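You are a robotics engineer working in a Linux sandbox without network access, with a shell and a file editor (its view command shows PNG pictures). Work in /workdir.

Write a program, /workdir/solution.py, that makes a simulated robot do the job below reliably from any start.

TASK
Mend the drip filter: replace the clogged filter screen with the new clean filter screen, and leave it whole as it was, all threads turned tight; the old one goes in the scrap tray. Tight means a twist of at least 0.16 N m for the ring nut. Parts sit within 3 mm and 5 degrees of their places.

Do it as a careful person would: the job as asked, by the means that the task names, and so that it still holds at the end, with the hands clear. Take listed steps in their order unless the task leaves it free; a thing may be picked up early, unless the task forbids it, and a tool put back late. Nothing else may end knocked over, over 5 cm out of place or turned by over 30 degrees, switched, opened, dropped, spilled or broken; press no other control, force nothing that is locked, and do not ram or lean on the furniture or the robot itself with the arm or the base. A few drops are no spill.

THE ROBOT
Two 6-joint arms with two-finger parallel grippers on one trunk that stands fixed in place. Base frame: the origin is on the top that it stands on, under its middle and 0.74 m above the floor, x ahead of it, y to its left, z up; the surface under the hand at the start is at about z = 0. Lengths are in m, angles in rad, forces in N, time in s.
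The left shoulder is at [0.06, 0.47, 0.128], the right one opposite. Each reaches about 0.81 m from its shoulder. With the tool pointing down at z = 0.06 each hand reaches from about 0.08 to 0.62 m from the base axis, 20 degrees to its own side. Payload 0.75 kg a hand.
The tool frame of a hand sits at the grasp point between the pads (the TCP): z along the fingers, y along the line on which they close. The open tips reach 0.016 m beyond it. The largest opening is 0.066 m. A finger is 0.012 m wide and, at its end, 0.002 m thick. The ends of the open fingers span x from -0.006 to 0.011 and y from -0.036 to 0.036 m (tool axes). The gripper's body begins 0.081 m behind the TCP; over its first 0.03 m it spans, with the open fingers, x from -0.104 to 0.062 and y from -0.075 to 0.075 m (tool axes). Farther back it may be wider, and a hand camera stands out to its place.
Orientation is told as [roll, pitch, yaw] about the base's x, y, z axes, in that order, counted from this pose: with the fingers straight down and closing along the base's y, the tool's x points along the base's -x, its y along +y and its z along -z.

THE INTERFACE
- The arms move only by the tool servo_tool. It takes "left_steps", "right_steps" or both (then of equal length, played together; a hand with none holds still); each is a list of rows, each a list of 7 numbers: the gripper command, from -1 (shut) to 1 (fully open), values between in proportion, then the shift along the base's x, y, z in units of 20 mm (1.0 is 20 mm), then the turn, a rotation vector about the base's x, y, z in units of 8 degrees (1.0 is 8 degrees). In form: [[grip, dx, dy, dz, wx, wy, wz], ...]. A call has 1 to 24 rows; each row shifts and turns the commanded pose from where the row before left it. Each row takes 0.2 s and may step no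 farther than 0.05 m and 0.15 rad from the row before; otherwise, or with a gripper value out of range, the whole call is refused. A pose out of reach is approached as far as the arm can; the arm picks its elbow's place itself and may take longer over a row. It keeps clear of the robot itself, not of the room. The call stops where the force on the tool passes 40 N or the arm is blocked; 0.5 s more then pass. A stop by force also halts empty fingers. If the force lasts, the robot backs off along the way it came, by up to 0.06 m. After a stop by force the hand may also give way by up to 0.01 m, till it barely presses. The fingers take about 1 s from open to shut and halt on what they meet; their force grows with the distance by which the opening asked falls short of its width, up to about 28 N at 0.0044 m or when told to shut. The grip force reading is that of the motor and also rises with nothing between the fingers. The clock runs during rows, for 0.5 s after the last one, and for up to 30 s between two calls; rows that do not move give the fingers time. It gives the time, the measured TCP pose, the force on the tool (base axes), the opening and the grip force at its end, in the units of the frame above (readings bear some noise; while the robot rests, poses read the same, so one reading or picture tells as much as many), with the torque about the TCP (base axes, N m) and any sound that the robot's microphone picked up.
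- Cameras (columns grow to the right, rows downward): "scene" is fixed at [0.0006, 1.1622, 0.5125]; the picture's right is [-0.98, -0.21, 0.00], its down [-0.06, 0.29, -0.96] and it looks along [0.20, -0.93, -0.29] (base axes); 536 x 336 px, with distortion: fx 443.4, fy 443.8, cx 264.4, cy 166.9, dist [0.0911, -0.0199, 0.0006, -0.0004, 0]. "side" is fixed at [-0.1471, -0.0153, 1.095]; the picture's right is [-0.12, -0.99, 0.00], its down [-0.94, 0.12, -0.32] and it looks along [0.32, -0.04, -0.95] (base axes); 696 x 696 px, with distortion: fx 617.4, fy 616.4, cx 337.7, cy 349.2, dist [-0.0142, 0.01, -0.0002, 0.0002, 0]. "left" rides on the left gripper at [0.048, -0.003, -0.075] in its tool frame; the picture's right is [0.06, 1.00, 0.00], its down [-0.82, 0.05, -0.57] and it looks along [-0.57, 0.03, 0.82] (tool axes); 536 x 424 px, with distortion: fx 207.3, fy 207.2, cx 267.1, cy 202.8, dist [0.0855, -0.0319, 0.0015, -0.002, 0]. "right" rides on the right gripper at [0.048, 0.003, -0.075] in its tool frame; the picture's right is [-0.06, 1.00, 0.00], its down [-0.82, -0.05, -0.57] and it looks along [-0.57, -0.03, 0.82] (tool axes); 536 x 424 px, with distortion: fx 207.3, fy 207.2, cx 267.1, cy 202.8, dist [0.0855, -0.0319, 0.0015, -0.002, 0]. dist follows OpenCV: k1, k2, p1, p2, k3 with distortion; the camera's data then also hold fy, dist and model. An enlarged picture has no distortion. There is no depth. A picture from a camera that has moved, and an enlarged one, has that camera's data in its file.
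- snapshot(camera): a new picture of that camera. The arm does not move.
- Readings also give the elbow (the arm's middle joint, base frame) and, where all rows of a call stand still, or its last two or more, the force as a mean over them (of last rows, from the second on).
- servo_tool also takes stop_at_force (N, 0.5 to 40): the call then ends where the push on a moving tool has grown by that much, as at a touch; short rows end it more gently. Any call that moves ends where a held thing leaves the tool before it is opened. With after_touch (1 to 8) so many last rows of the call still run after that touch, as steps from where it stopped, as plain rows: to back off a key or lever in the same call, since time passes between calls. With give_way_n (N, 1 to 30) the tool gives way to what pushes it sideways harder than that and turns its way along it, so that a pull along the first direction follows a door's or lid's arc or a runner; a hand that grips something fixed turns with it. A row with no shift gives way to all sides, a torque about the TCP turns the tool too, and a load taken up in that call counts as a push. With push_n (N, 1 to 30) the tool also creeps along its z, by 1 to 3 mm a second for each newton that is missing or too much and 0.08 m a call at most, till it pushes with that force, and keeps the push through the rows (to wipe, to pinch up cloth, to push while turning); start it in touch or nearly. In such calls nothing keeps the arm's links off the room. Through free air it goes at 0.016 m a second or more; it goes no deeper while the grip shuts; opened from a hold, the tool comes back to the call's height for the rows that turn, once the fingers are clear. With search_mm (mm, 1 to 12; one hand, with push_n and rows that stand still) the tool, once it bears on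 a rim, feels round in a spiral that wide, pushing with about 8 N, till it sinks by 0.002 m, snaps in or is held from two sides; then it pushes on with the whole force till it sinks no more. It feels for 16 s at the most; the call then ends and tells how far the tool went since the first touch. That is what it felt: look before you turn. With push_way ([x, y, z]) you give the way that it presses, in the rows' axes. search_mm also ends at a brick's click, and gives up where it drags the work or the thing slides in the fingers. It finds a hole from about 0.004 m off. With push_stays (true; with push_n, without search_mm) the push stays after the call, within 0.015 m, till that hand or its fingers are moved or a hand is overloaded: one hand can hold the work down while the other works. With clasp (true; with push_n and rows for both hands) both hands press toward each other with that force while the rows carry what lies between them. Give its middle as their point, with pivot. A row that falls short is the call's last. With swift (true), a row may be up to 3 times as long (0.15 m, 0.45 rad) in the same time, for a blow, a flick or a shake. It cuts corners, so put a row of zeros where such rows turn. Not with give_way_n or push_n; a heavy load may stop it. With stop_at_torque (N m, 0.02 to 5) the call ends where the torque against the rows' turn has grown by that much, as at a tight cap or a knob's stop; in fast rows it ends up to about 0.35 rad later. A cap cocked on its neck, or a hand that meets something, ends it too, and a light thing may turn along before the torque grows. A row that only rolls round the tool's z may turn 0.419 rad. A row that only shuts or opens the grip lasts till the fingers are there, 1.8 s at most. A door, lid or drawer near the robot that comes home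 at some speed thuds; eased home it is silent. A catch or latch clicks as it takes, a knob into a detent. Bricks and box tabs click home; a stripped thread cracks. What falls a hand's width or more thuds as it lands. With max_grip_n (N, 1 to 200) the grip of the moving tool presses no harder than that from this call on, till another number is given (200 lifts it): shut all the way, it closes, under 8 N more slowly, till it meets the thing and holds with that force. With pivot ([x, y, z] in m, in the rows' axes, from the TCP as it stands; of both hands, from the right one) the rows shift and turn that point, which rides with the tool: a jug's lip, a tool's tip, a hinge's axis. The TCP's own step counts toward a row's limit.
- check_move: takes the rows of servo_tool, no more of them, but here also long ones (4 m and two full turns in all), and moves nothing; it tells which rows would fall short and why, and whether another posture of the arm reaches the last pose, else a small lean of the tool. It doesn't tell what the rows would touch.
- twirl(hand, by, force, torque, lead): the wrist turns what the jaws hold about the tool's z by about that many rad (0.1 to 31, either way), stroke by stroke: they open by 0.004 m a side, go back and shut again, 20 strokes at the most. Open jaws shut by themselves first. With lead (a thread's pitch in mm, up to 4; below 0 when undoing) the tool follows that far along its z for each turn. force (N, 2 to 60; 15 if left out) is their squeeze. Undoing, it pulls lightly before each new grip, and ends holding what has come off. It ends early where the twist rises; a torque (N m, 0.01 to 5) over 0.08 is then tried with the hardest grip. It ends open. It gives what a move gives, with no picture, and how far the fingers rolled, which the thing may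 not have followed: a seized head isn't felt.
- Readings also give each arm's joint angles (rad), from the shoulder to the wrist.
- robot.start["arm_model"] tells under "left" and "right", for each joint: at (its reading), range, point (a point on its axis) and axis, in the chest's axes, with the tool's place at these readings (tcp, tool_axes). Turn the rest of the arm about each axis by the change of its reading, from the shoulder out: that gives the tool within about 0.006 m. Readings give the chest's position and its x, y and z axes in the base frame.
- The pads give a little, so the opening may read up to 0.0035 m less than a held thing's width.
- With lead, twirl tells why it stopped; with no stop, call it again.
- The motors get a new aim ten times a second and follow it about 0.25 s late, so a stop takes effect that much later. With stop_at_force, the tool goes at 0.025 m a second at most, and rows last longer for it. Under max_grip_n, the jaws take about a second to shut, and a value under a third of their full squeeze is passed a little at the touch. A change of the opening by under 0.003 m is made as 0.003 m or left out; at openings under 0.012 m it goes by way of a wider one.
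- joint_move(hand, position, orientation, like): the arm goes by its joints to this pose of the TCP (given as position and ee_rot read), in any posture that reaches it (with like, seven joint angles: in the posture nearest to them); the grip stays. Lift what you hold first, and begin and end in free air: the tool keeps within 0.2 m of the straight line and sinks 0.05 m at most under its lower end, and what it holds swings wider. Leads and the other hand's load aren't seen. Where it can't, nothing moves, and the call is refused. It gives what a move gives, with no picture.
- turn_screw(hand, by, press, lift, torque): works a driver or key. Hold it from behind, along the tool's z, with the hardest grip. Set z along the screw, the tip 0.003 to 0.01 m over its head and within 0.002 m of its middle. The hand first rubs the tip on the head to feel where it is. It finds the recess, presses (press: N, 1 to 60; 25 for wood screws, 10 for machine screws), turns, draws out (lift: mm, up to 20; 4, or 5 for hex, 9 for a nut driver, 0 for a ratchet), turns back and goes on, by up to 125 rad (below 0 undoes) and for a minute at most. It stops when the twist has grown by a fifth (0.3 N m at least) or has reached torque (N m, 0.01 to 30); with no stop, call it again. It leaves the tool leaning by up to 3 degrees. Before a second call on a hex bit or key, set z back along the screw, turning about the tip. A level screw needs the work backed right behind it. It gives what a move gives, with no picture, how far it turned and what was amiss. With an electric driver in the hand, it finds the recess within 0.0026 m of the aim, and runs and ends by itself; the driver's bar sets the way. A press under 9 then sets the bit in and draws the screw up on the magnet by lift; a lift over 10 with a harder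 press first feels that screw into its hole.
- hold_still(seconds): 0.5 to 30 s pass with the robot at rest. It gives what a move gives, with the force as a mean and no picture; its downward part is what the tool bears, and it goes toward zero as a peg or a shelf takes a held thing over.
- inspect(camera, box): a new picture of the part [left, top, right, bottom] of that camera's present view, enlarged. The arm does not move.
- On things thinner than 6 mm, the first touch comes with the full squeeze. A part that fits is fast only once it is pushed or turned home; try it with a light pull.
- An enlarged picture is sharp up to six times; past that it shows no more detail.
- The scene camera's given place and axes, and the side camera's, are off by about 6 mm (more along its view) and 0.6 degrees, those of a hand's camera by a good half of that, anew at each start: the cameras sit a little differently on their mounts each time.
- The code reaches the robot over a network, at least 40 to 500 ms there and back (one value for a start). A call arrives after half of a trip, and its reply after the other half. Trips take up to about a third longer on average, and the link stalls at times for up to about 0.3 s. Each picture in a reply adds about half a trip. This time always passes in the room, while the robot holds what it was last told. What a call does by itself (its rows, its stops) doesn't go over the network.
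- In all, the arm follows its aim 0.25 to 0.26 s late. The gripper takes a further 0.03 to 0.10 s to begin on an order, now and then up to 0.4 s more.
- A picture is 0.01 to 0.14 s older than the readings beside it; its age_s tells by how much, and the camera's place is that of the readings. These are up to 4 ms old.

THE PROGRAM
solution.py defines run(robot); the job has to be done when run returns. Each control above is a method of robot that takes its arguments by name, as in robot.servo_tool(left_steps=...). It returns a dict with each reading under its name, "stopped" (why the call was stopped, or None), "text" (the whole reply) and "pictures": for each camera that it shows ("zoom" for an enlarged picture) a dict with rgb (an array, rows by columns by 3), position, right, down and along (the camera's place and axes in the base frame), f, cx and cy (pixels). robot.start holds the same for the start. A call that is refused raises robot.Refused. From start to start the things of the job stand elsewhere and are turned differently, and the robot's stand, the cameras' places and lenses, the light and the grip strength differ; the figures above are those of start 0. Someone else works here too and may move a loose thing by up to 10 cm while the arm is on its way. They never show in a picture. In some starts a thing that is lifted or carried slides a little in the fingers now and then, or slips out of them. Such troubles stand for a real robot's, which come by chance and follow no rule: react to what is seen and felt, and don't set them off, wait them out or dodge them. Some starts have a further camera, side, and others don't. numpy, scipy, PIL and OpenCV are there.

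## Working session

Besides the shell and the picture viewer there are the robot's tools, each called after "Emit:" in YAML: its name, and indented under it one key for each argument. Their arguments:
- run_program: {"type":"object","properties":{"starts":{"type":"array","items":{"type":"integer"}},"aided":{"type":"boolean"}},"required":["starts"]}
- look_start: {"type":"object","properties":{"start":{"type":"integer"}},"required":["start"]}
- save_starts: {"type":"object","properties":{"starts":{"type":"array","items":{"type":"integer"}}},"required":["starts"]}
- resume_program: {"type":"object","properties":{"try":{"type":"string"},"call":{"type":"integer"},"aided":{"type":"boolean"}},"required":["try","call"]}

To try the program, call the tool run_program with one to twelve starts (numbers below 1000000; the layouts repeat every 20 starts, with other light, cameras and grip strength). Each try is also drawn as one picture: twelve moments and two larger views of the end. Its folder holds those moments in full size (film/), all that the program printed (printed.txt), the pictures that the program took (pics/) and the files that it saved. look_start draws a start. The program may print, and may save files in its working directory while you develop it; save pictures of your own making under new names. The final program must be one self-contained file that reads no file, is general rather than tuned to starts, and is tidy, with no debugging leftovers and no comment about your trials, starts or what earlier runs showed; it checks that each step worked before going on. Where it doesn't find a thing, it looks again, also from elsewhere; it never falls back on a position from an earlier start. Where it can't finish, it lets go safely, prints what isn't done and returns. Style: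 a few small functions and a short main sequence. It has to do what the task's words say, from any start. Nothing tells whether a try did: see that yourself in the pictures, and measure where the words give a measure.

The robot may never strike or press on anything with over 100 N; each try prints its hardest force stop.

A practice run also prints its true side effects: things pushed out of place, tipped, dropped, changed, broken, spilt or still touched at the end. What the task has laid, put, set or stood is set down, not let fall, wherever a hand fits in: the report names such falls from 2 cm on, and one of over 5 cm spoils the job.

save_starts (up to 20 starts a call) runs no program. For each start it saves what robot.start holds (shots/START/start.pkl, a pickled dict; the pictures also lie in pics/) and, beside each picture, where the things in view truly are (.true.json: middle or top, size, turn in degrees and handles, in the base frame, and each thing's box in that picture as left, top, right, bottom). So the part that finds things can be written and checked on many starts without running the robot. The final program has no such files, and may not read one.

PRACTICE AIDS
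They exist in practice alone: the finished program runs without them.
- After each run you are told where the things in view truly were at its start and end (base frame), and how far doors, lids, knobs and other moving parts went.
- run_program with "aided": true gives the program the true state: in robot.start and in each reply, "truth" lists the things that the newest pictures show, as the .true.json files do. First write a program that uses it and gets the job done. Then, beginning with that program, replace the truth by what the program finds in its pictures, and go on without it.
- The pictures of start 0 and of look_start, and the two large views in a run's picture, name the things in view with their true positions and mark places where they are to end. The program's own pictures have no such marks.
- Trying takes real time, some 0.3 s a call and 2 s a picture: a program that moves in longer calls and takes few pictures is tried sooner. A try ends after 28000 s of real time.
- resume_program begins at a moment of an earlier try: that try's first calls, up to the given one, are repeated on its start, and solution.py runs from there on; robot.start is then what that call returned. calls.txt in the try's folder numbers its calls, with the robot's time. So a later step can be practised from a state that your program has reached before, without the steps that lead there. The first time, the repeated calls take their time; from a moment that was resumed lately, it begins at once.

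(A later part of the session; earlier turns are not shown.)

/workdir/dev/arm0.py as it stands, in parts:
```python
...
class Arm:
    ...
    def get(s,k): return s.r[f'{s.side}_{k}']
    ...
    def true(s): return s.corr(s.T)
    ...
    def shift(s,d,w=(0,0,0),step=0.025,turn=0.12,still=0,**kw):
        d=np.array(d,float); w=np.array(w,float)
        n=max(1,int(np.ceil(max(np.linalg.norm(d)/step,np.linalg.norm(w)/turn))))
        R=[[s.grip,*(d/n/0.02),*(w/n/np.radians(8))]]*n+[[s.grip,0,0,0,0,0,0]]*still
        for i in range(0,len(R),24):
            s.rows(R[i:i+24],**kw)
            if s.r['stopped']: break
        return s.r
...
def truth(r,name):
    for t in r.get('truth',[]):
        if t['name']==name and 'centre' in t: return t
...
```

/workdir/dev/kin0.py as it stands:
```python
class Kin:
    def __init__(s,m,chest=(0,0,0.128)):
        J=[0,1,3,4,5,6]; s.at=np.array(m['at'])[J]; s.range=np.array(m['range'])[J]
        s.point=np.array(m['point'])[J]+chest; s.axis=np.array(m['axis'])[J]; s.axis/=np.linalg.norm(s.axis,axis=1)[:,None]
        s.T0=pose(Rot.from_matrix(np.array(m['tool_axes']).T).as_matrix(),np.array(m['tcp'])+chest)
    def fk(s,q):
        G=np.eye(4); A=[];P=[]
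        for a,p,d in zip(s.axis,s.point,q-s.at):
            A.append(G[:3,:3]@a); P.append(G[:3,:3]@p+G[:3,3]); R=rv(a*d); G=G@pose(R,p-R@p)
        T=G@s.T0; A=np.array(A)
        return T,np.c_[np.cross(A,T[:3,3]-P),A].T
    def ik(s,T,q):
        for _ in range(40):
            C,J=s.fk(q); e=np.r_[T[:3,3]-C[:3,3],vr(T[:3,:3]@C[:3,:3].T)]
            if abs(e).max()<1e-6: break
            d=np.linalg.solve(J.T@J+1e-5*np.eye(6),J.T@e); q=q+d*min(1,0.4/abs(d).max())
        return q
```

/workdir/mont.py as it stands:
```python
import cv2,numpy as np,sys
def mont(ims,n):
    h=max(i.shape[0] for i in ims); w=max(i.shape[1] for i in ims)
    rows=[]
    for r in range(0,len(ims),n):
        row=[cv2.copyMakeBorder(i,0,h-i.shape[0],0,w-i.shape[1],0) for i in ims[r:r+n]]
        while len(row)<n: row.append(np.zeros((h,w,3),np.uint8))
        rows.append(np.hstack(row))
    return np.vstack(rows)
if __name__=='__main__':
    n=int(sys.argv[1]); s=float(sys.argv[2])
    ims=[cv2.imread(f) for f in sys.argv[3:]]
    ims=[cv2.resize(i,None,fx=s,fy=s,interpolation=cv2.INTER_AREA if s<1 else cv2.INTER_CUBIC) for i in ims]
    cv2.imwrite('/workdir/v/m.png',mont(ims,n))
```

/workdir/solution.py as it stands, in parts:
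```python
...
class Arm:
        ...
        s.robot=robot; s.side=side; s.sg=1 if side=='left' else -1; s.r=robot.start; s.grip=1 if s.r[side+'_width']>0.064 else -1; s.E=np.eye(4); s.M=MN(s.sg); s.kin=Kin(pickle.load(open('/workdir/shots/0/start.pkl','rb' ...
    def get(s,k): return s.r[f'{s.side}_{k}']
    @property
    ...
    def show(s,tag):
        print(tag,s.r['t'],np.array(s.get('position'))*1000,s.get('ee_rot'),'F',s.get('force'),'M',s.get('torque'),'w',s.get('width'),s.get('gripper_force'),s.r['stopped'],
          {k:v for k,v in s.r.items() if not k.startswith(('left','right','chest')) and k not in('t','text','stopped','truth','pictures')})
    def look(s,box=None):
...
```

View /workdir/runs/013_start0/film.png

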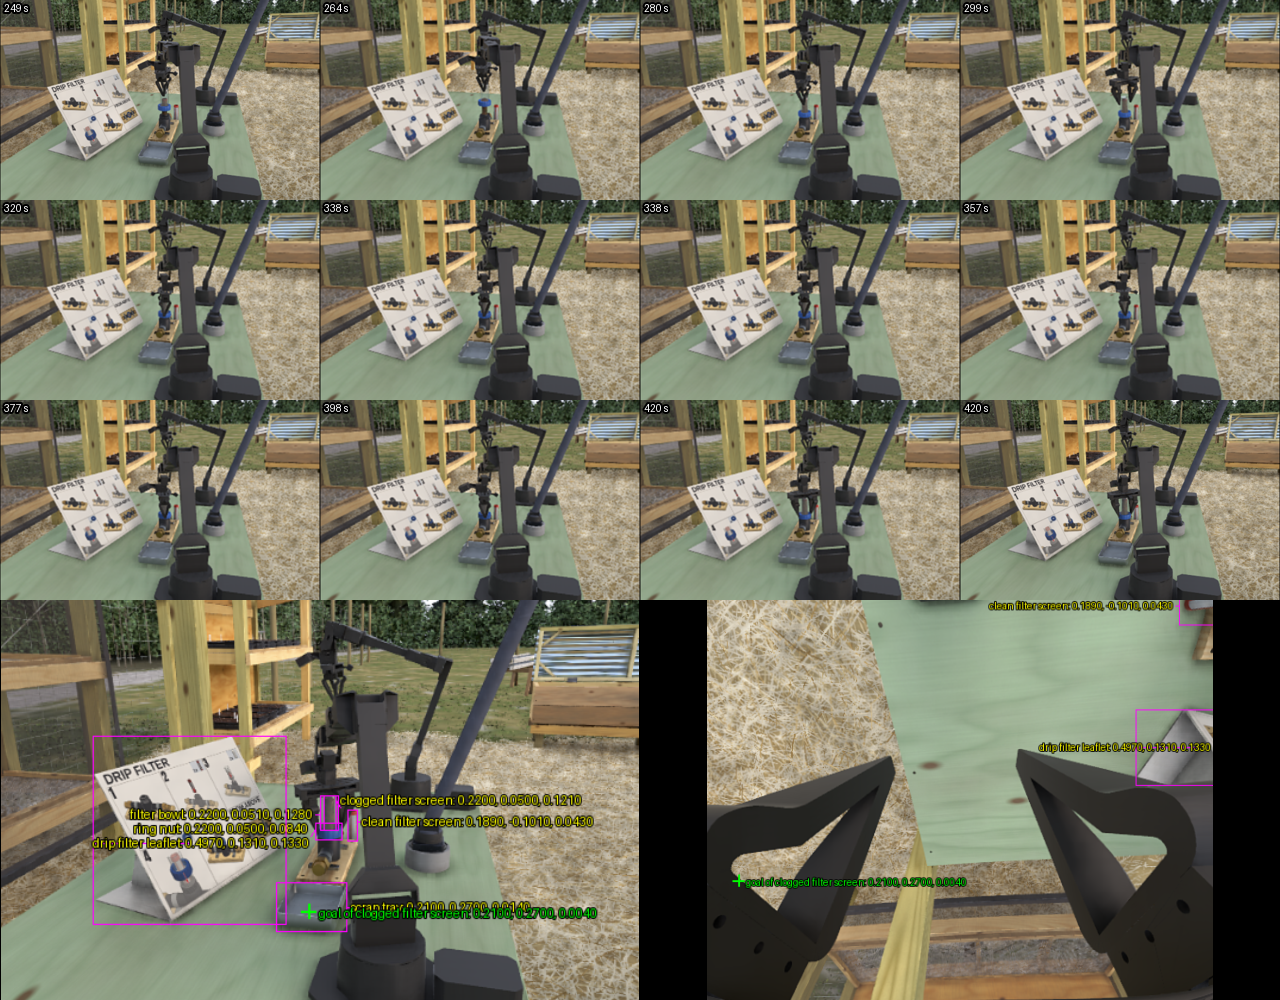

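```bash
cd /workdir && tail -3 runs/013_start0/calls.txt; cat > exp.py <<'EOF'
def run(robot):
    a=Arm(robot,'left'); a.grip=-1
    def st(tag):
        t=truth(a.r,'ring nut'); print(tag,'yaw',round(np.degrees(a.get('ee_rot')[2]),1),'q6',round(np.degrees(a.get('joint angles')[6]),1),'nut',t['yaw'],t['centre'][2],'Mz',a.get('torque')[2],'w',a.get('width'),a.r['stopped'],[v for k,v in a.r.items() if 'sound' in k or 'hear' in k])
    st('s')
    for k in range(6):
        a.shift([0,0,0],[0,0,np.radians(10)],still=2); st('back')
    for k in range(30):
        a.shift([0,0,0],[0,0,-np.radians(5)],still=2); st('on')
    print(a.r['text'])
EOF
cat dev/vis0.py dev/kin0.py dev/arm0.py exp.py > solution.py
```

```text
270 414.0 s servo_tool
271 415.5 s servo_tool
272 420.0 s servo_tool
```

Emit:
resume_program:
  try: "013_start0"
  call: 272
  aided: true

```text
start 0: the program ran to its end; ended at 469 s after 36 calls; force stops 0; side effects: filter nut is still touched; filter bowl is still touched; picture: runs/014_start0/film.png
truly, at the start (base frame, m): clean filter screen middle [0.189, -0.101, 0.043], turned 174.0 degrees; filter bowl middle [0.22, 0.05, 0.128], turned -90.0 degrees; ring nut middle [0.22, 0.05, 0.084], turned -90.0 degrees; clogged filter screen middle [0.22, 0.05, 0.121], turned -90.0 degrees; scrap tray top [0.21, 0.27, 0.004], turned -90.0 degrees; scrap tray middle [0.21, 0.27, 0.014], turned -90.0 degrees; drip filter leaflet middle [0.497, 0.131, 0.133], turned -105.0 degrees
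truly, at the end (base frame, m): clean filter screen middle [0.189, -0.101, 0.043], turned 174.0 degrees; filter bowl middle [0.219, 0.05, 0.128], turned 82.0 degrees; ring nut middle [0.22, 0.05, 0.084], turned -67.0 degrees; clogged filter screen middle [0.22, 0.05, 0.121], turned -90.0 degrees; scrap tray top [0.21, 0.27, 0.004], turned -90.0 degrees; scrap tray middle [0.21, 0.27, 0.014], turned -90.0 degrees; drip filter leaflet middle [0.497, 0.131, 0.133], turned -105.0 degrees
q6 59.2 nut -14.0 0.084 Mz 0.11 w 0.058 None []
on yaw -16.8 q6 54.3 nut -19.0 0.084 Mz 0.06 w 0.058 None []
on yaw -21.5 q6 49.8 nut -23.0 0.084 Mz 0.12 w 0.058 None []
on yaw -26.9 q6 44.7 nut -29.0 0.084 Mz 0.06 w 0.058 None []
on yaw -31.7 q6 40.0 nut -34.0 0.084 Mz 0.11 w 0.058 None []
on yaw -36.5 q6 35.3 nut -38.0 0.084 Mz 0.15 w 0.0576 None []
on yaw -41.9 q6 30.2 nut -44.0 0.084 Mz 0.11 w 0.0576 None []
on yaw -46.3 q6 25.8 nut -48.0 0.084 Mz 0.13 w 0.0576 None []
on yaw -50.2 q6 22.0 nut -52.0 0.084 Mz 0.33 w 0.0576 None []
on yaw -53.8 q6 18.5 nut -55.0 0.084 Mz 0.69 w 0.0576 None []
on yaw -57.4 q6 15.0 nut -58.0 0.084 Mz 0.86 w 0.058 None []
on yaw -63.5 q6 8.8 nut -58.0 0.084 Mz 0.67 w 0.058 None []
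on yaw -70.0 q6 2.4 nut -59.0 0.084 Mz 0.49 w 0.0572 None []
on yaw -72.5 q6 -0.3 nut -59.0 0.084 Mz 0.87 w 0.0569 None []
on yaw -75.9 q6 -3.6 nut -61.0 0.084 Mz 1.04 w 0.0569 None []
on yaw -80.1 q6 -8.2 nut -64.0 0.084 Mz 1.27 w 0.0572 None []
on yaw -85.9 q6 -14.2 nut -65.0 0.084 Mz 1.19 w 0.0576 None []
on yaw -93.9 q6 -22.3 nut -65.0 0.084 Mz 0.66 w 0.058 None []
on yaw -99.7 q6 -28.2 nut -66.0 0.084 Mz 0.52 w 0.0572 None []
on yaw -102.4 q6 -31.2 nut -66.0 0.084 Mz 0.87 w 0.0569 None []
on yaw -107.4 q6 -36.7 nut -66.0 0.084 Mz 0.86 w 0.0572 None []
on yaw -112.7 q6 -42.2 nut -66.0 0.084 Mz 0.77 w 0.0576 None []
on yaw -119.2 q6 -48.8 nut -66.0 0.084 Mz 0.61 w 0.0569 None []
on yaw -123.0 q6 -52.9 nut -67.0 0.084 Mz 0.82 w 0.0565 None []
on yaw -132.2 q6 -61.8 nut -67.0 0.084 Mz 0.26 w 0.0544 None []
on yaw -136.3 q6 -66.1 nut -67.0 0.084 Mz 0.43 w 0.0536 None []
on yaw -144.1 q6 -74.0 nut -67.0 0.084 Mz 0.09 w 0.0497 None []
t: 468.6
left_position: [0.2075, 0.0371, 0.0948]
left_ee_rot: [0.074, -0.049, -2.515]
left_force: [-4.7, -6.8, 0.9]
left_mean force: [-3.7, -11.05, 2.85]
left_torque: [-0.06, 0.35, 0.09]
left_width: 0.0497
left_gripper_force: 27.7
left_joint angles: [1.232, 0.342, 0.0, 1.559, 0.026, 1.157, -1.292]
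left_elbow: [0.1122, 0.3221, 0.3909]
right_position: [0.3008, -0.471, 0.3247]
right_ee_rot: [0.0, 0.018, 0.0]
right_force: [0.0, -0.1, -0.3]
right_mean force: [0.35, 0.12, 0.07]
right_torque: [-0.01, -0.03, 0.04]
right_width: 0.0659
right_gripper_force: 0.1
right_joint angles: [-0.003, -0.33, 0.0, 1.585, 0.0, 1.904, -0.005]
right_elbow: [0.019, -0.47, 0.431]
left joints allow a turn about the tool's z of: [1.745, -4.363]
chest position: [-0.0001, 0.0001, 0.1278]
chest axes: [[1.0, 0.0, 0.0], [0.0, 1.0, 0.0], [0.0, 0.0, 1.0]]
```

```bash
cd /workdir && head -40 runs/014_start0/printed.txt
```

```text
s yaw -55.0 q6 17.2 nut -55.0 0.084 Mz -0.45 w 0.058 stopped in row 10 (left hand): the torque grew by the amount asked; the commanded pose is now the measured one []
back yaw -42.9 q6 29.3 nut -43.0 0.084 Mz -0.15 w 0.058 None []
back yaw -32.9 q6 39.0 nut -33.0 0.084 Mz -0.16 w 0.058 None []
back yaw -22.8 q6 48.7 nut -24.0 0.084 Mz -0.1 w 0.058 None []
back yaw -12.8 q6 58.3 nut -14.0 0.084 Mz -0.15 w 0.058 None []
back yaw -2.8 q6 67.8 nut -5.0 0.084 Mz -0.1 w 0.058 None []
back yaw 7.0 q6 76.9 nut 5.0 0.084 Mz -0.18 w 0.0583 None []
on yaw 3.3 q6 73.3 nut 1.0 0.084 Mz 0.1 w 0.0583 None []
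on yaw -1.8 q6 68.8 nut -4.0 0.084 Mz 0.09 w 0.0583 None []
on yaw -6.8 q6 63.8 nut -9.0 0.084 Mz 0.11 w 0.058 None []
on yaw -11.8 q6 59.2 nut -14.0 0.084 Mz 0.11 w 0.058 None []
on yaw -16.8 q6 54.3 nut -19.0 0.084 Mz 0.06 w 0.058 None []
on yaw -21.5 q6 49.8 nut -23.0 0.084 Mz 0.12 w 0.058 None []
on yaw -26.9 q6 44.7 nut -29.0 0.084 Mz 0.06 w 0.058 None []
on yaw -31.7 q6 40.0 nut -34.0 0.084 Mz 0.11 w 0.058 None []
on yaw -36.5 q6 35.3 nut -38.0 0.084 Mz 0.15 w 0.0576 None []
on yaw -41.9 q6 30.2 nut -44.0 0.084 Mz 0.11 w 0.0576 None []
on yaw -46.3 q6 25.8 nut -48.0 0.084 Mz 0.13 w 0.0576 None []
on yaw -50.2 q6 22.0 nut -52.0 0.084 Mz 0.33 w 0.0576 None []
on yaw -53.8 q6 18.5 nut -55.0 0.084 Mz 0.69 w 0.0576 None []
on yaw -57.4 q6 15.0 nut -58.0 0.084 Mz 0.86 w 0.058 None []
on yaw -63.5 q6 8.8 nut -58.0 0.084 Mz 0.67 w 0.058 None []
on yaw -70.0 q6 2.4 nut -59.0 0.084 Mz 0.49 w 0.0572 None []
on yaw -72.5 q6 -0.3 nut -59.0 0.084 Mz 0.87 w 0.0569 None []
on yaw -75.9 q6 -3.6 nut -61.0 0.084 Mz 1.04 w 0.0569 None []
on yaw -80.1 q6 -8.2 nut -64.0 0.084 Mz 1.27 w 0.0572 None []
on yaw -85.9 q6 -14.2 nut -65.0 0.084 Mz 1.19 w 0.0576 None []
on yaw -93.9 q6 -22.3 nut -65.0 0.084 Mz 0.66 w 0.058 None []
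on yaw -99.7 q6 -28.2 nut -66.0 0.084 Mz 0.52 w 0.0572 None []
on yaw -102.4 q6 -31.2 nut -66.0 0.084 Mz 0.87 w 0.0569 None []
on yaw -107.4 q6 -36.7 nut -66.0 0.084 Mz 0.86 w 0.0572 None []
on yaw -112.7 q6 -42.2 nut -66.0 0.084 Mz 0.77 w 0.0576 None []
on yaw -119.2 q6 -48.8 nut -66.0 0.084 Mz 0.61 w 0.0569 None []
on yaw -123.0 q6 -52.9 nut -67.0 0.084 Mz 0.82 w 0.0565 None []
on yaw -132.2 q6 -61.8 nut -67.0 0.084 Mz 0.26 w 0.0544 None []
on yaw -136.3 q6 -66.1 nut -67.0 0.084 Mz 0.43 w 0.0536 None []
on yaw -144.1 q6 -74.0 nut -67.0 0.084 Mz 0.09 w 0.0497 None []
t: 468.6
left_position: [0.2075, 0.0371, 0.0948]
left_ee_rot: [0.074, -0.049, -2.515]
```

```bash
cd /workdir
ls runs/010_start0/pics | tail -12; ls runs/011_start0/pics | tail; python3 -c "
import pickle,numpy as np
st=pickle.load(open('shots/0/start.pkl','rb'))
m=st['arm_model']['left']
for k in m: print(k,np.round(np.array(m[k]),3).tolist())
print(st.keys())"
```

```text
286_left.json
286_left.png
287_zoom.json
287_zoom.png
289_left.json
289_left.png
290_zoom.json
290_zoom.png
291_zoom.json
291_zoom.png
292_zoom.json
292_zoom.png
333_left.json
333_left.png
336_left.json
336_left.png
338_left.json
338_left.png
340_left.json
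340_left.png
342_left.json
342_left.png
at [0.637, -0.114, 0.0, 1.268, 0.002, 2.001, 0.637]
range [[-3.054, 3.054], [-1.815, 1.222], [0.0, 0.0], [0.035, 3.107], [-3.054, 3.054], [-1.833, 2.199], [-3.054, 3.054]]
point [[0.06, 0.47, -0.048], [0.06, 0.47, 0.0], [0.06, 0.47, 0.0], [0.08, 0.455, 0.305], [0.227, 0.346, 0.386], [0.3, 0.292, 0.426], [0.299, 0.293, 0.322]]
axis [[0.0, 0.0, -1.0], [0.595, 0.804, 0.0], [0.0, 0.0, 0.0], [0.595, 0.804, 0.0], [-0.735, 0.544, -0.406], [0.595, 0.804, -0.002], [0.012, -0.006, 1.0]]Traceback (most recent call last):
    return bound(*args, **kwds)
numpy._core._exceptions._UFuncOutputCastingError: Cannot cast ufunc 'multiply' output from dtype('float64') to dtype('bool') with casting rule 'same_kind'

During handling of the above exception, another exception occurred:

Traceback (most recent call last):
  File "<string>", line 5, in <module>
    for k in m: print(k,np.round(np.array(m[k]),3).tolist())
                        ~~~~~~~~^^^^^^^^^^^^^^^^^^
numpy._core._exceptions._UFuncOutputCastingError: Cannot cast ufunc 'multiply' output from dtype('float64') to dtype('bool') with casting rule 'same_kind'
```

```bash
cd /workdir && python3 - <<'EOF'
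import json,glob,cv2,numpy as np
from mont import mont
ims=[]
for s in range(20):
    for cam in ('left','right'):
        j=json.load(open(f'shots/{s}/pics/000_{cam}.true.json'))
        for t in j['things']:
            if 'clean' in t['name'] and 'box' in t:
                im=cv2.imread(f'shots/{s}/pics/000_{cam}.png'); l,tp,r,b=t['box']; cx,cy=(l+r)//2,(tp+b)//2
                im=cv2.copyMakeBorder(im,40,40,40,40,0)[cy:cy+80,cx:cx+80]
                if im.shape[:2]==(80,80): ims.append(cv2.resize(im,None,fx=2,fy=2,interpolation=cv2.INTER_CUBIC))
cv2.imwrite('v/m.png',mont(ims[:24],8)); print(len(ims))
EOF
```

```text
14
```

View /workdir/v/m.png

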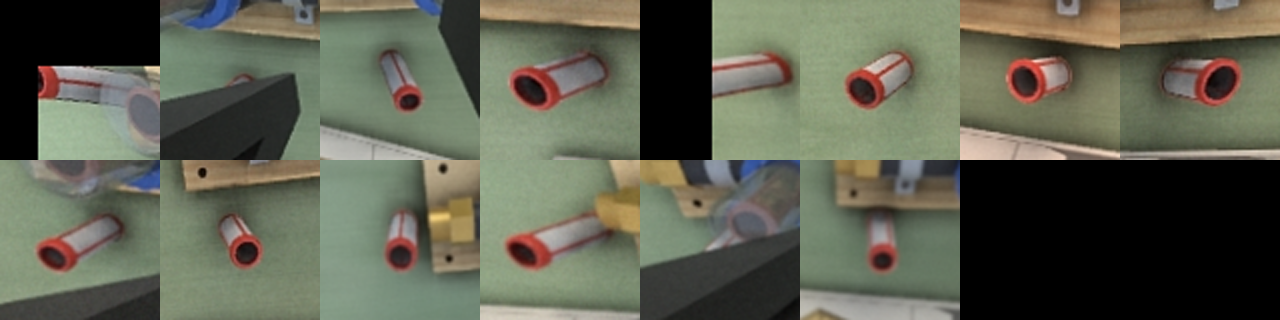

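```bash
cd /workdir && python3 -c "
import pickle,numpy as np
st=pickle.load(open('shots/0/start.pkl','rb'))
m=st['arm_model']['left']
print({k:(v if k not in ('point','axis','range','at') else 0) for k,v in m.items()}); print([k for k in st['arm_model']])"; ls runs/010_start0/pics | head -60 | grep png | tr '\n' ' '
```

```text
{'at': 0, 'range': 0, 'point': 0, 'axis': 0, 'slides': [False, False, False, False, False, False, False], 'tcp': [0.2982, 0.2934, 0.2268], 'tool_axes': [[-0.9999, 0.0002, 0.0108], [0.0002, 1.0, 0.0063], [-0.0108, 0.0063, -0.9999]]}
['left', 'right']
236_left.png 239_left.png 241_left.png 243_left.png 246_left.png 248_left.png 250_left.png 252_left.png 254_left.png 255_zoom.png 257_left.png 259_zoom.png 262_zoom.png 264_left.png 266_left.png 268_left.png 270_left.png 273_left.png 274_zoom.png 277_left.png 279_left.png 281_left.png 283_left.png 286_left.png 287_zoom.png 289_left.png 290_zoom.png 291_zoom.png 292_zoom.png 
```

```bash
cd /workdir && python3 mont.py 3 0.8 runs/010_start0/pics/{236_left,243_left,254_left,255_zoom,274_zoom}.png runs/009_start0/pics/202_zoom.png
```

```text
[ WARN:0@0.052] global loadsave.cpp:275 findDecoder imread_('runs/009_start0/pics/202_zoom.png'): can't open/read file: check file path/integrity
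Traceback (most recent call last):
  File "/workdir/mont.py", line 13, in <module>
    ims=[cv2.resize(i,None,fx=s,fy=s,interpolation=cv2.INTER_AREA if s<1 else cv2.INTER_CUBIC) for i in ims]
         ~~~~~~~~~~^^^^^^^^^^^^^^^^^^^^^^^^^^^^^^^^^^^^^^^^^^^^^^^^^^^^^^^^^^^^^^^^^^^^^^^^^^^
cv2.error: OpenCV(4.12.0) /io/opencv/modules/imgproc/src/resize.cpp:4208: error: (-215:Assertion failed) !ssize.empty() in function 'resize'
```

View /workdir/v/m.png

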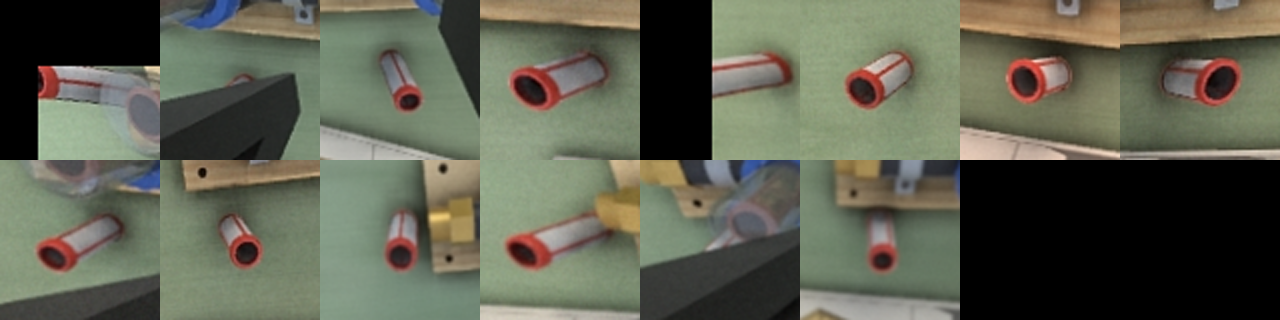

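```bash
cd /workdir && python3 mont.py 3 0.8 runs/010_start0/pics/{236_left,243_left,254_left,255_zoom,274_zoom}.png $(ls runs/009_start0/pics/*zoom.png | head -1)
```

```text
(no output)
```

View /workdir/v/m.png

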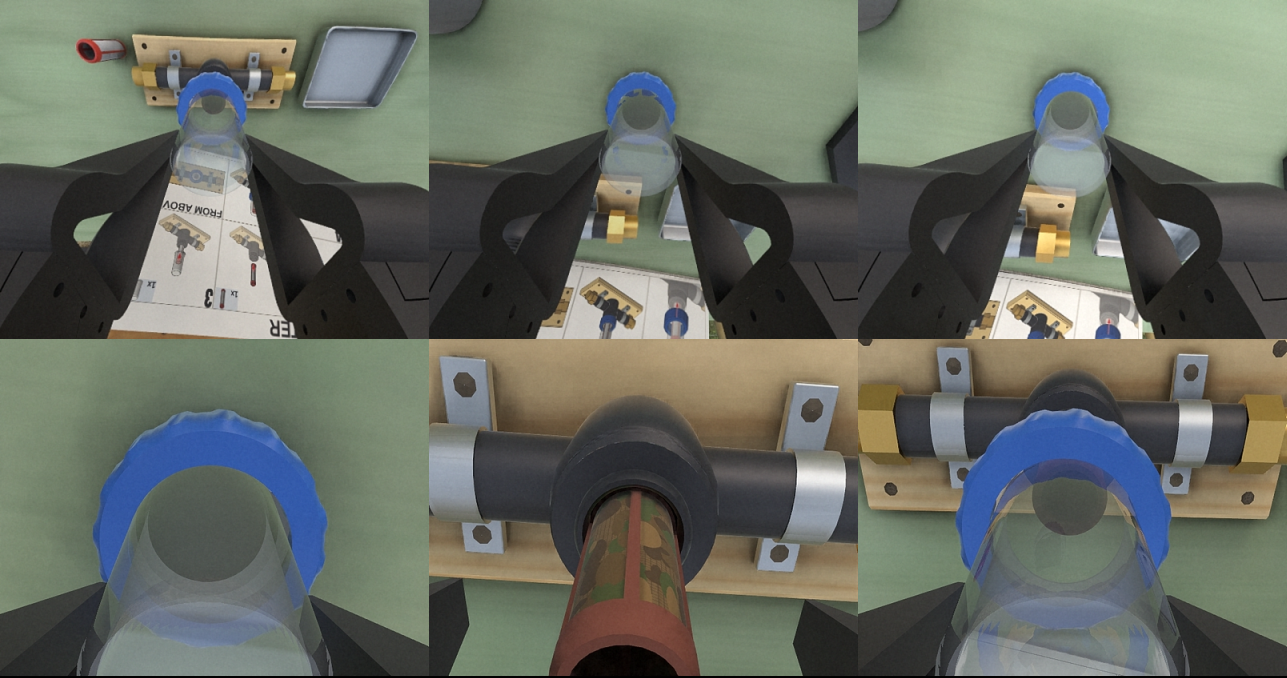

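```bash
mkdir -p /workdir/src && cd /workdir && cat > src/a_geo.py <<'EOF'
import itertools

import cv2
import numpy as np
from numpy.linalg import inv, norm
from scipy import ndimage
from scipy.optimize import least_squares
from scipy.spatial.transform import Rotation

UP = np.array([0.0, 0.0, 1.0])
DOWN = np.diag([-1.0, 1.0, -1.0])


def rot(vector):
    return Rotation.from_rotvec(vector).as_matrix()


def rotvec(matrix):
    return Rotation.from_matrix(matrix).as_rotvec()


def unit(v):
    return v / np.maximum(norm(v, axis=-1, keepdims=True), 1e-9)


def pose(position=(0, 0, 0), rotation=np.eye(3)):
    T = np.eye(4)
    T[:3, :3], T[:3, 3] = rotation, position
    return T


def apply(T, points):
    return np.asarray(points) @ T[:3, :3].T + T[:3, 3]


def raised(T, height):
    return pose(height * UP) @ T


def pointing(yaw=0.0, tilt=0.0):
    return rot([0, 0, yaw]) @ rot([0, -tilt, 0]) @ DOWN


def swing(a, b):
    """The shortest rotation vector that turns the unit vector a into b."""
    axis = np.cross(a, b)
    return unit(axis) * np.arctan2(norm(axis), a @ b)


def camera_pose(picture):
    axes = np.c_[picture["right"], picture["down"], picture["along"]]
    return pose(picture["position"], Rotation.from_matrix(axes).as_matrix())
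EOF
cat > exp.py <<'EOF'
import pickle
np.set_printoptions(suppress=True,precision=2,linewidth=200)
class Arm:
    def __init__(s,robot,side):
        s.robot,s.side,s.sign=robot,side,1 if side=='left' else -1; s.reply=robot.start; s.rest=s.reading(); s.grip=1
        s.shoulder=np.array([0.06,0.47*s.sign,0.128])
    def get(s,k): return s.reply[f'{s.side}_{k}']
    def reading(s): return pose(s.get('position'),Rotation.from_euler('xyz',s.get('ee_rot')).as_matrix()@DOWN)
    def jac(s,T):
        z=T[:3,2]; w=T[:3,3]-0.2*z; d=w-s.shoulder; side=unit(np.cross(UP,d)); a=np.arccos(min(norm(d)/0.606,1))
        fore=rot(side*a)@unit(d); hinge=unit(np.cross(fore,z))
        A=np.array([-UP,side,side,-fore,hinge,-z]); P=np.array([s.shoulder,s.shoulder,w-0.3*fore,w,w,w])
        return np.c_[np.cross(A,T[:3,3]-P),A].T
    def coords(s,T):
        lean=swing(-UP,T[:3,2]); R=rot(-lean)@T[:3,:3]@DOWN; mid=-1.2*s.sign
        return np.r_[T[:3,3],lean[:2],(np.arctan2(R[1,0],R[0,0])-mid+np.pi)%(2*np.pi)-np.pi+mid]
    def play(s,D):
        R=[[s.grip,*map(float,x)] for x in D/np.r_[[0.02]*3,[np.radians(8)]*3]]
        for i in range(0,len(R),24):
            s.reply=s.robot.servo_tool(**{s.side+'_steps':R[i:i+24]})
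            if s.reply['stopped']: print('STOP',s.reply['stopped']); break
    def move(s,T):
        a,b=s.coords(s.rest),s.coords(T); n=int(max(norm(b[:3]-a[:3])/0.03,norm(b[3:]-a[3:])/0.13))+1
        C=np.linspace(a,b,n+1); R=[rot([*c[3:5],0])@pointing(c[5]) for c in C]
        s.play(np.c_[np.diff(C[:,:3],axis=0),[rotvec(q@p.T) for p,q in zip(R,R[1:])]]); s.rest=T
def run(robot):
    L,R=Arm(robot,'left'),Arm(robot,'right'); out=[]
    for a in (L,R): a.move(pose([0.24,0.2*a.sign,0.32],pointing(0,0)))
    for tilt,x in ((0.1,0.27),(-0.35,0.16)):
        for a in (L,R): a.move(pose([x,0.17*a.sign,0.32],pointing(0,tilt)))
        for a in (L,R):
            r=robot.snapshot(camera=a.side); out.append((a.side,r['pictures'][a.side],r.get('truth')))
    pickle.dump(out,open('survey.pkl','wb'))
    y=[t for t in robot.start['truth'] if t['name']=='ring nut'][0]['centre']
    if abs(y[0]-0.22)>0.01 or y[1]<0.04: return
    R.move(pose([0.28,-0.42,0.32],pointing())); a=L
    a.move(pose([0.22,0.05,0.22],pointing(0,0.05))); rng=np.random.default_rng(0)
    def play(P): a.play(np.diff(np.r_[np.zeros((1,6)),P],axis=0))
    def J(): return a.jac(a.reading())
    def shake(d,amp,n,lo,rep=1):
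        env=np.repeat(np.linspace(1,lo,n)*(-1.)**np.arange(n),rep); env[0]*=.6; play(d+np.r_[env,0,0][:,None]*(J()@amp))
    def approach(d):
        A=np.r_[0,0,0.018,0,0,0]+J()@[0.012,0,0,0.02,0,0]; play(d+np.r_[0.5,1,1,0.8,0.6,0.4,0.2,0,0,0][:,None]*A)
    B=np.array([0.008,0.018,0.016,0.012,-0.012,0.008])
    M={'long':lambda d:shake(d,B*1.5,20,0.2),'slow':lambda d:shake(d,B*1.0,11,0.3,2),'alt':lambda d:shake(d,B*1.5*[1,1,-1,1,0.3,1],20,0.2),'alt2':lambda d:shake(d,B*2*[.7,1,-1,1,1,1],20,0.3),'approach':approach}
    for name,f in M.items():
        cur=np.zeros(6); out=[]
        for k in range(9):
            t=np.r_[rng.uniform(-0.004,0.004,3),np.zeros(3)] if k<8 else np.zeros(6); f(t-cur); cur=t
            T=a.reading(); out.append(T[:3,3]+0.05*T[:3,2]-cur[:3])
        out=np.array(out)*1000
        print(name.ljust(9),'mean',out.mean(0),'std',out.std(0,ddof=1),a.reply['t'])
EOF
cat src/a_geo.py exp.py > solution.py
```

```text
(no output)
```

Emit:
run_program:
  starts: [0,1,2,3,4,5,6,7,8,9]
  aided: true

```text
start 0: the program ran to its end; ended at 226 s after 57 calls; force stops 0; side effects: none; picture: runs/015_start0/film.png
truly, at the start (base frame, m): clean filter screen middle [0.189, -0.101, 0.043], turned 174.0 degrees; filter bowl middle [0.22, 0.05, 0.128], turned -90.0 degrees; ring nut middle [0.22, 0.05, 0.084], turned -90.0 degrees; clogged filter screen middle [0.22, 0.05, 0.121], turned -90.0 degrees; scrap tray top [0.21, 0.27, 0.004], turned -90.0 degrees; scrap tray middle [0.21, 0.27, 0.014], turned -90.0 degrees; drip filter leaflet middle [0.497, 0.131, 0.133], turned -105.0 degrees
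truly, at the end (base frame, m): clean filter screen middle [0.189, -0.101, 0.043], turned 174.0 degrees; filter bowl middle [0.22, 0.05, 0.128], turned -90.0 degrees; ring nut middle [0.22, 0.05, 0.084], turned -90.0 degrees; clogged filter screen middle [0.22, 0.05, 0.121], turned -90.0 degrees; scrap tray top [0.21, 0.27, 0.004], turned -90.0 degrees; scrap tray middle [0.21, 0.27, 0.014], turned -90.0 degrees; drip filter leaflet middle [0.497, 0.131, 0.133], turned -105.0 degrees
long      mean [221.34  51.7  164.  ] std [0.46 0.9  2.  ] 60.9
slow      mean [220.66  52.43 163.64] std [0.62 0.57 1.48] 110.3
alt       mean [221.25  51.75 164.27] std [0.64 0.35 1.35] 156.1
alt2      mean [220.92  51.77 164.4 ] std [0.73 0.59 1.5 ] 201.8
approach  mean [220.86  50.01 164.6 ] std [0.74 0.51 3.74] 225.9

start 1: the program ran to its end; ended at 8 s after 10 calls; force stops 0; side effects: none; picture: runs/015_start1/film.png
truly, at the start (base frame, m): clean filter screen middle [0.429, -0.016, 0.043], turned -171.0 degrees; filter bowl middle [0.32, 0.0, 0.128], turned -90.0 degrees; ring nut middle [0.32, 0.0, 0.084], turned -90.0 degrees; clogged filter screen middle [0.32, 0.0, 0.121], turned -90.0 degrees; scrap tray top [0.31, 0.22, 0.004], turned -90.0 degrees; scrap tray middle [0.31, 0.22, 0.014], turned -90.0 degrees
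truly, at the end (base frame, m): clean filter screen middle [0.429, -0.016, 0.043], turned -171.0 degrees; filter bowl middle [0.32, 0.0, 0.128], turned -90.0 degrees; ring nut middle [0.32, 0.0, 0.084], turned -90.0 degrees; clogged filter screen middle [0.32, 0.0, 0.121], turned -90.0 degrees; scrap tray top [0.31, 0.22, 0.004], turned -90.0 degrees; scrap tray middle [0.31, 0.22, 0.014], turned -90.0 degrees

start 2: the program ran to its end; ended at 9 s after 10 calls; force stops 0; side effects: none; picture: runs/015_start2/film.png
truly, at the start (base frame, m): clean filter screen middle [0.034, -0.098, 0.043], turned 19.0 degrees; filter bowl middle [0.17, 0.0, 0.128], turned -90.0 degrees; ring nut middle [0.17, 0.0, 0.084], turned -90.0 degrees; clogged filter screen middle [0.17, 0.0, 0.121], turned -90.0 degrees; scrap tray top [0.16, 0.22, 0.004], turned -90.0 degrees; drip filter leaflet middle [0.466, -0.039, 0.133], turned -95.0 degrees; scrap tray middle [0.16, 0.22, 0.014], turned -90.0 degrees
truly, at the end (base frame, m): clean filter screen middle [0.034, -0.098, 0.043], turned 19.0 degrees; filter bowl middle [0.17, 0.0, 0.128], turned -90.0 degrees; ring nut middle [0.17, 0.0, 0.084], turned -90.0 degrees; clogged filter screen middle [0.17, 0.0, 0.121], turned -90.0 degrees; scrap tray top [0.16, 0.22, 0.004], turned -90.0 degrees; scrap tray middle [0.16, 0.22, 0.014], turned -90.0 degrees; drip filter leaflet middle [0.466, -0.039, 0.133], turned -95.0 degrees

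start 3: the program ran to its end; ended at 221 s after 57 calls; force stops 0; side effects: none; picture: runs/015_start3/film.png
truly, at the start (base frame, m): clean filter screen middle [0.3, 0.027, 0.043], turned -123.0 degrees; filter bowl middle [0.22, 0.05, 0.128], turned -90.0 degrees; ring nut middle [0.22, 0.05, 0.084], turned -90.0 degrees; clogged filter screen middle [0.22, 0.05, 0.121], turned -90.0 degrees; scrap tray top [0.21, 0.27, 0.004], turned -90.0 degrees; drip filter leaflet middle [0.479, 0.178, 0.133], turned -94.0 degrees; scrap tray middle [0.21, 0.27, 0.014], turned -90.0 degrees
truly, at the end (base frame, m): clean filter screen middle [0.3, 0.027, 0.043], turned -123.0 degrees; filter bowl middle [0.22, 0.05, 0.128], turned -90.0 degrees; ring nut middle [0.22, 0.05, 0.084], turned -90.0 degrees; clogged filter screen middle [0.22, 0.05, 0.121], turned -90.0 degrees; scrap tray top [0.21, 0.27, 0.004], turned -90.0 degrees; scrap tray middle [0.21, 0.27, 0.014], turned -90.0 degrees; drip filter leaflet middle [0.479, 0.178, 0.133], turned -94.0 degrees
long      mean [221.41  51.13 163.85] std [0.53 0.85 1.44] 58.6
slow      mean [221.32  49.82 164.23] std [1.28 0.71 1.81] 107.2
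alt       mean [221.81  50.14 164.59] std [0.41 0.74 1.34] 152.3
alt2      mean [221.73  51.08 163.77] std [0.84 0.84 1.65] 197.3
approach  mean [221.65  49.23 164.41] std [0.98 0.49 3.6 ] 220.8

start 4: the program ran to its end; ended at 11 s after 10 calls; force stops 0; side effects: none; picture: runs/015_start4/film.png
truly, at the start (base frame, m): clean filter screen middle [0.185, -0.094, 0.043], turned 92.0 degrees; filter bowl middle [0.32, -0.05, 0.128], turned -90.0 degrees; ring nut middle [0.32, -0.05, 0.084], turned -90.0 degrees; clogged filter screen middle [0.32, -0.05, 0.121], turned -90.0 degrees; scrap tray top [0.31, 0.17, 0.004], turned -90.0 degrees; scrap tray middle [0.31, 0.17, 0.014], turned -90.0 degrees; drip filter leaflet middle [0.577, 0.025, 0.133], turned -107.0 degrees
truly, at the end (base frame, m): clean filter screen middle [0.185, -0.094, 0.043], turned 92.0 degrees; filter bowl middle [0.32, -0.05, 0.128], turned -90.0 degrees; ring nut middle [0.32, -0.05, 0.084], turned -90.0 degrees; clogged filter screen middle [0.32, -0.05, 0.121], turned -90.0 degrees; scrap tray top [0.31, 0.17, 0.004], turned -90.0 degrees; scrap tray middle [0.31, 0.17, 0.014], turned -90.0 degrees

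start 5: the program ran to its end; ended at 10 s after 10 calls; force stops 0; side effects: none; picture: runs/015_start5/film.png
truly, at the start (base frame, m): clean filter screen middle [0.081, -0.059, 0.043], turned -158.0 degrees; filter bowl middle [0.17, 0.05, 0.128], turned -90.0 degrees; ring nut middle [0.17, 0.05, 0.084], turned -90.0 degrees; clogged filter screen middle [0.17, 0.05, 0.121], turned -90.0 degrees; scrap tray top [0.16, 0.27, 0.004], turned -90.0 degrees; scrap tray middle [0.16, 0.27, 0.014], turned -90.0 degrees
truly, at the end (base frame, m): clean filter screen middle [0.081, -0.059, 0.043], turned -158.0 degrees; filter bowl middle [0.17, 0.05, 0.128], turned -90.0 degrees; ring nut middle [0.17, 0.05, 0.084], turned -90.0 degrees; clogged filter screen middle [0.17, 0.05, 0.121], turned -90.0 degrees; scrap tray top [0.16, 0.27, 0.004], turned -90.0 degrees; scrap tray middle [0.16, 0.27, 0.014], turned -90.0 degrees; drip filter leaflet middle [0.473, -0.06, 0.133], turned -76.0 degrees

start 6: the program ran to its end; ended at 11 s after 10 calls; force stops 0; side effects: none; picture: runs/015_start6/film.png
truly, at the start (base frame, m): clean filter screen middle [0.215, -0.085, 0.043], turned -83.0 degrees; filter bowl middle [0.27, 0.1, 0.128], turned -90.0 degrees; ring nut middle [0.27, 0.1, 0.084], turned -90.0 degrees; clogged filter screen middle [0.27, 0.1, 0.121], turned -90.0 degrees; scrap tray top [0.26, 0.32, 0.004], turned -90.0 degrees; scrap tray middle [0.26, 0.32, 0.014], turned -90.0 degrees; drip filter leaflet middle [0.59, 0.113, 0.133], turned -86.0 degrees
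truly, at the end (base frame, m): clean filter screen middle [0.215, -0.085, 0.043], turned -83.0 degrees; filter bowl middle [0.27, 0.1, 0.128], turned -90.0 degrees; ring nut middle [0.27, 0.1, 0.084], turned -90.0 degrees; clogged filter screen middle [0.27, 0.1, 0.121], turned -90.0 degrees; scrap tray top [0.26, 0.32, 0.004], turned -90.0 degrees; scrap tray middle [0.26, 0.32, 0.014], turned -90.0 degrees

start 7: the program ran to its end; ended at 233 s after 57 calls; force stops 0; side effects: none; picture: runs/015_start7/film.png
truly, at the start (base frame, m): clean filter screen middle [0.082, -0.19, 0.043], turned -159.0 degrees; filter bowl middle [0.22, 0.05, 0.128], turned -90.0 degrees; ring nut middle [0.22, 0.05, 0.084], turned -90.0 degrees; clogged filter screen middle [0.22, 0.05, 0.121], turned -90.0 degrees; scrap tray top [0.21, 0.27, 0.004], turned -90.0 degrees; drip filter leaflet middle [0.417, 0.069, 0.133], turned -100.0 degrees; scrap tray middle [0.21, 0.27, 0.014], turned -90.0 degrees
truly, at the end (base frame, m): clean filter screen middle [0.082, -0.19, 0.043], turned -159.0 degrees; filter bowl middle [0.22, 0.05, 0.128], turned -90.0 degrees; ring nut middle [0.22, 0.05, 0.084], turned -90.0 degrees; clogged filter screen middle [0.22, 0.05, 0.121], turned -90.0 degrees; scrap tray top [0.21, 0.27, 0.004], turned -90.0 degrees; drip filter leaflet middle [0.417, 0.069, 0.133], turned -100.0 degrees; scrap tray middle [0.21, 0.27, 0.014], turned -90.0 degrees
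long      mean [221.21  51.3  165.34] std [1.11 0.84 1.91] 63.5
slow      mean [221.22  51.04 164.47] std [0.85 0.64 1.68] 114.3
alt       mean [221.67  50.76 164.53] std [0.27 0.65 2.11] 161.2
alt2      mean [221.52  50.75 164.45] std [0.49 0.88 1.62] 208.0
approach  mean [221.03  48.52 164.77] std [0.66 0.85 3.78] 233.3

start 8: the program ran to its end; ended at 12 s after 10 calls; force stops 0; side effects: none; picture: runs/015_start8/film.png
truly, at the start (base frame, m): clean filter screen middle [0.105, -0.25, 0.043], turned 131.0 degrees; filter bowl middle [0.32, -0.05, 0.128], turned -90.0 degrees; ring nut middle [0.32, -0.05, 0.084], turned -90.0 degrees; clogged filter screen middle [0.32, -0.05, 0.121], turned -90.0 degrees; scrap tray top [0.31, 0.17, 0.004], turned -90.0 degrees; scrap tray middle [0.31, 0.17, 0.014], turned -90.0 degrees; drip filter leaflet middle [0.624, 0.05, 0.133], turned -82.0 degrees
truly, at the end (base frame, m): clean filter screen middle [0.105, -0.25, 0.043], turned 131.0 degrees; filter bowl middle [0.32, -0.05, 0.128], turned -90.0 degrees; ring nut middle [0.32, -0.05, 0.084], turned -90.0 degrees; clogged filter screen middle [0.32, -0.05, 0.121], turned -90.0 degrees; scrap tray top [0.31, 0.17, 0.004], turned -90.0 degrees; scrap tray middle [0.31, 0.17, 0.014], turned -90.0 degrees

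start 9: the program ran to its end; ended at 8 s after 10 calls; force stops 0; side effects: none; picture: runs/015_start9/film.png
truly, at the start (base frame, m): clean filter screen middle [0.098, -0.05, 0.043], turned -24.0 degrees; filter bowl middle [0.17, 0.0, 0.128], turned -90.0 degrees; ring nut middle [0.17, 0.0, 0.084], turned -90.0 degrees; clogged filter screen middle [0.17, 0.0, 0.121], turned -90.0 degrees; scrap tray top [0.16, 0.22, 0.004], turned -90.0 degrees; drip filter leaflet middle [0.472, 0.056, 0.133], turned -109.0 degrees; scrap tray middle [0.16, 0.22, 0.014], turned -90.0 degrees
truly, at the end (base frame, m): clean filter screen middle [0.098, -0.05, 0.043], turned -24.0 degrees; filter bowl middle [0.17, 0.0, 0.128], turned -90.0 degrees; ring nut middle [0.17, 0.0, 0.084], turned -90.0 degrees; clogged filter screen middle [0.17, 0.0, 0.121], turned -90.0 degrees; scrap tray top [0.16, 0.22, 0.004], turned -90.0 degrees; scrap tray middle [0.16, 0.22, 0.014], turned -90.0 degrees; drip filter leaflet middle [0.472, 0.056, 0.133], turned -109.0 degrees
```

```bash
cd /workdir && python3 mont.py 4 0.6 runs/015_start{1,2,8}/pics/*{left,right}.png 2>&1; ls runs/015_start1/pics
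```

```text
000_left.json
000_left.png
000_right.json
000_right.png
000_scene.json
000_scene.png
000_side.json
000_side.png
005_left.json
005_left.png
006_right.json
006_right.png
010_left.json
010_left.png
011_right.json
011_right.png
```

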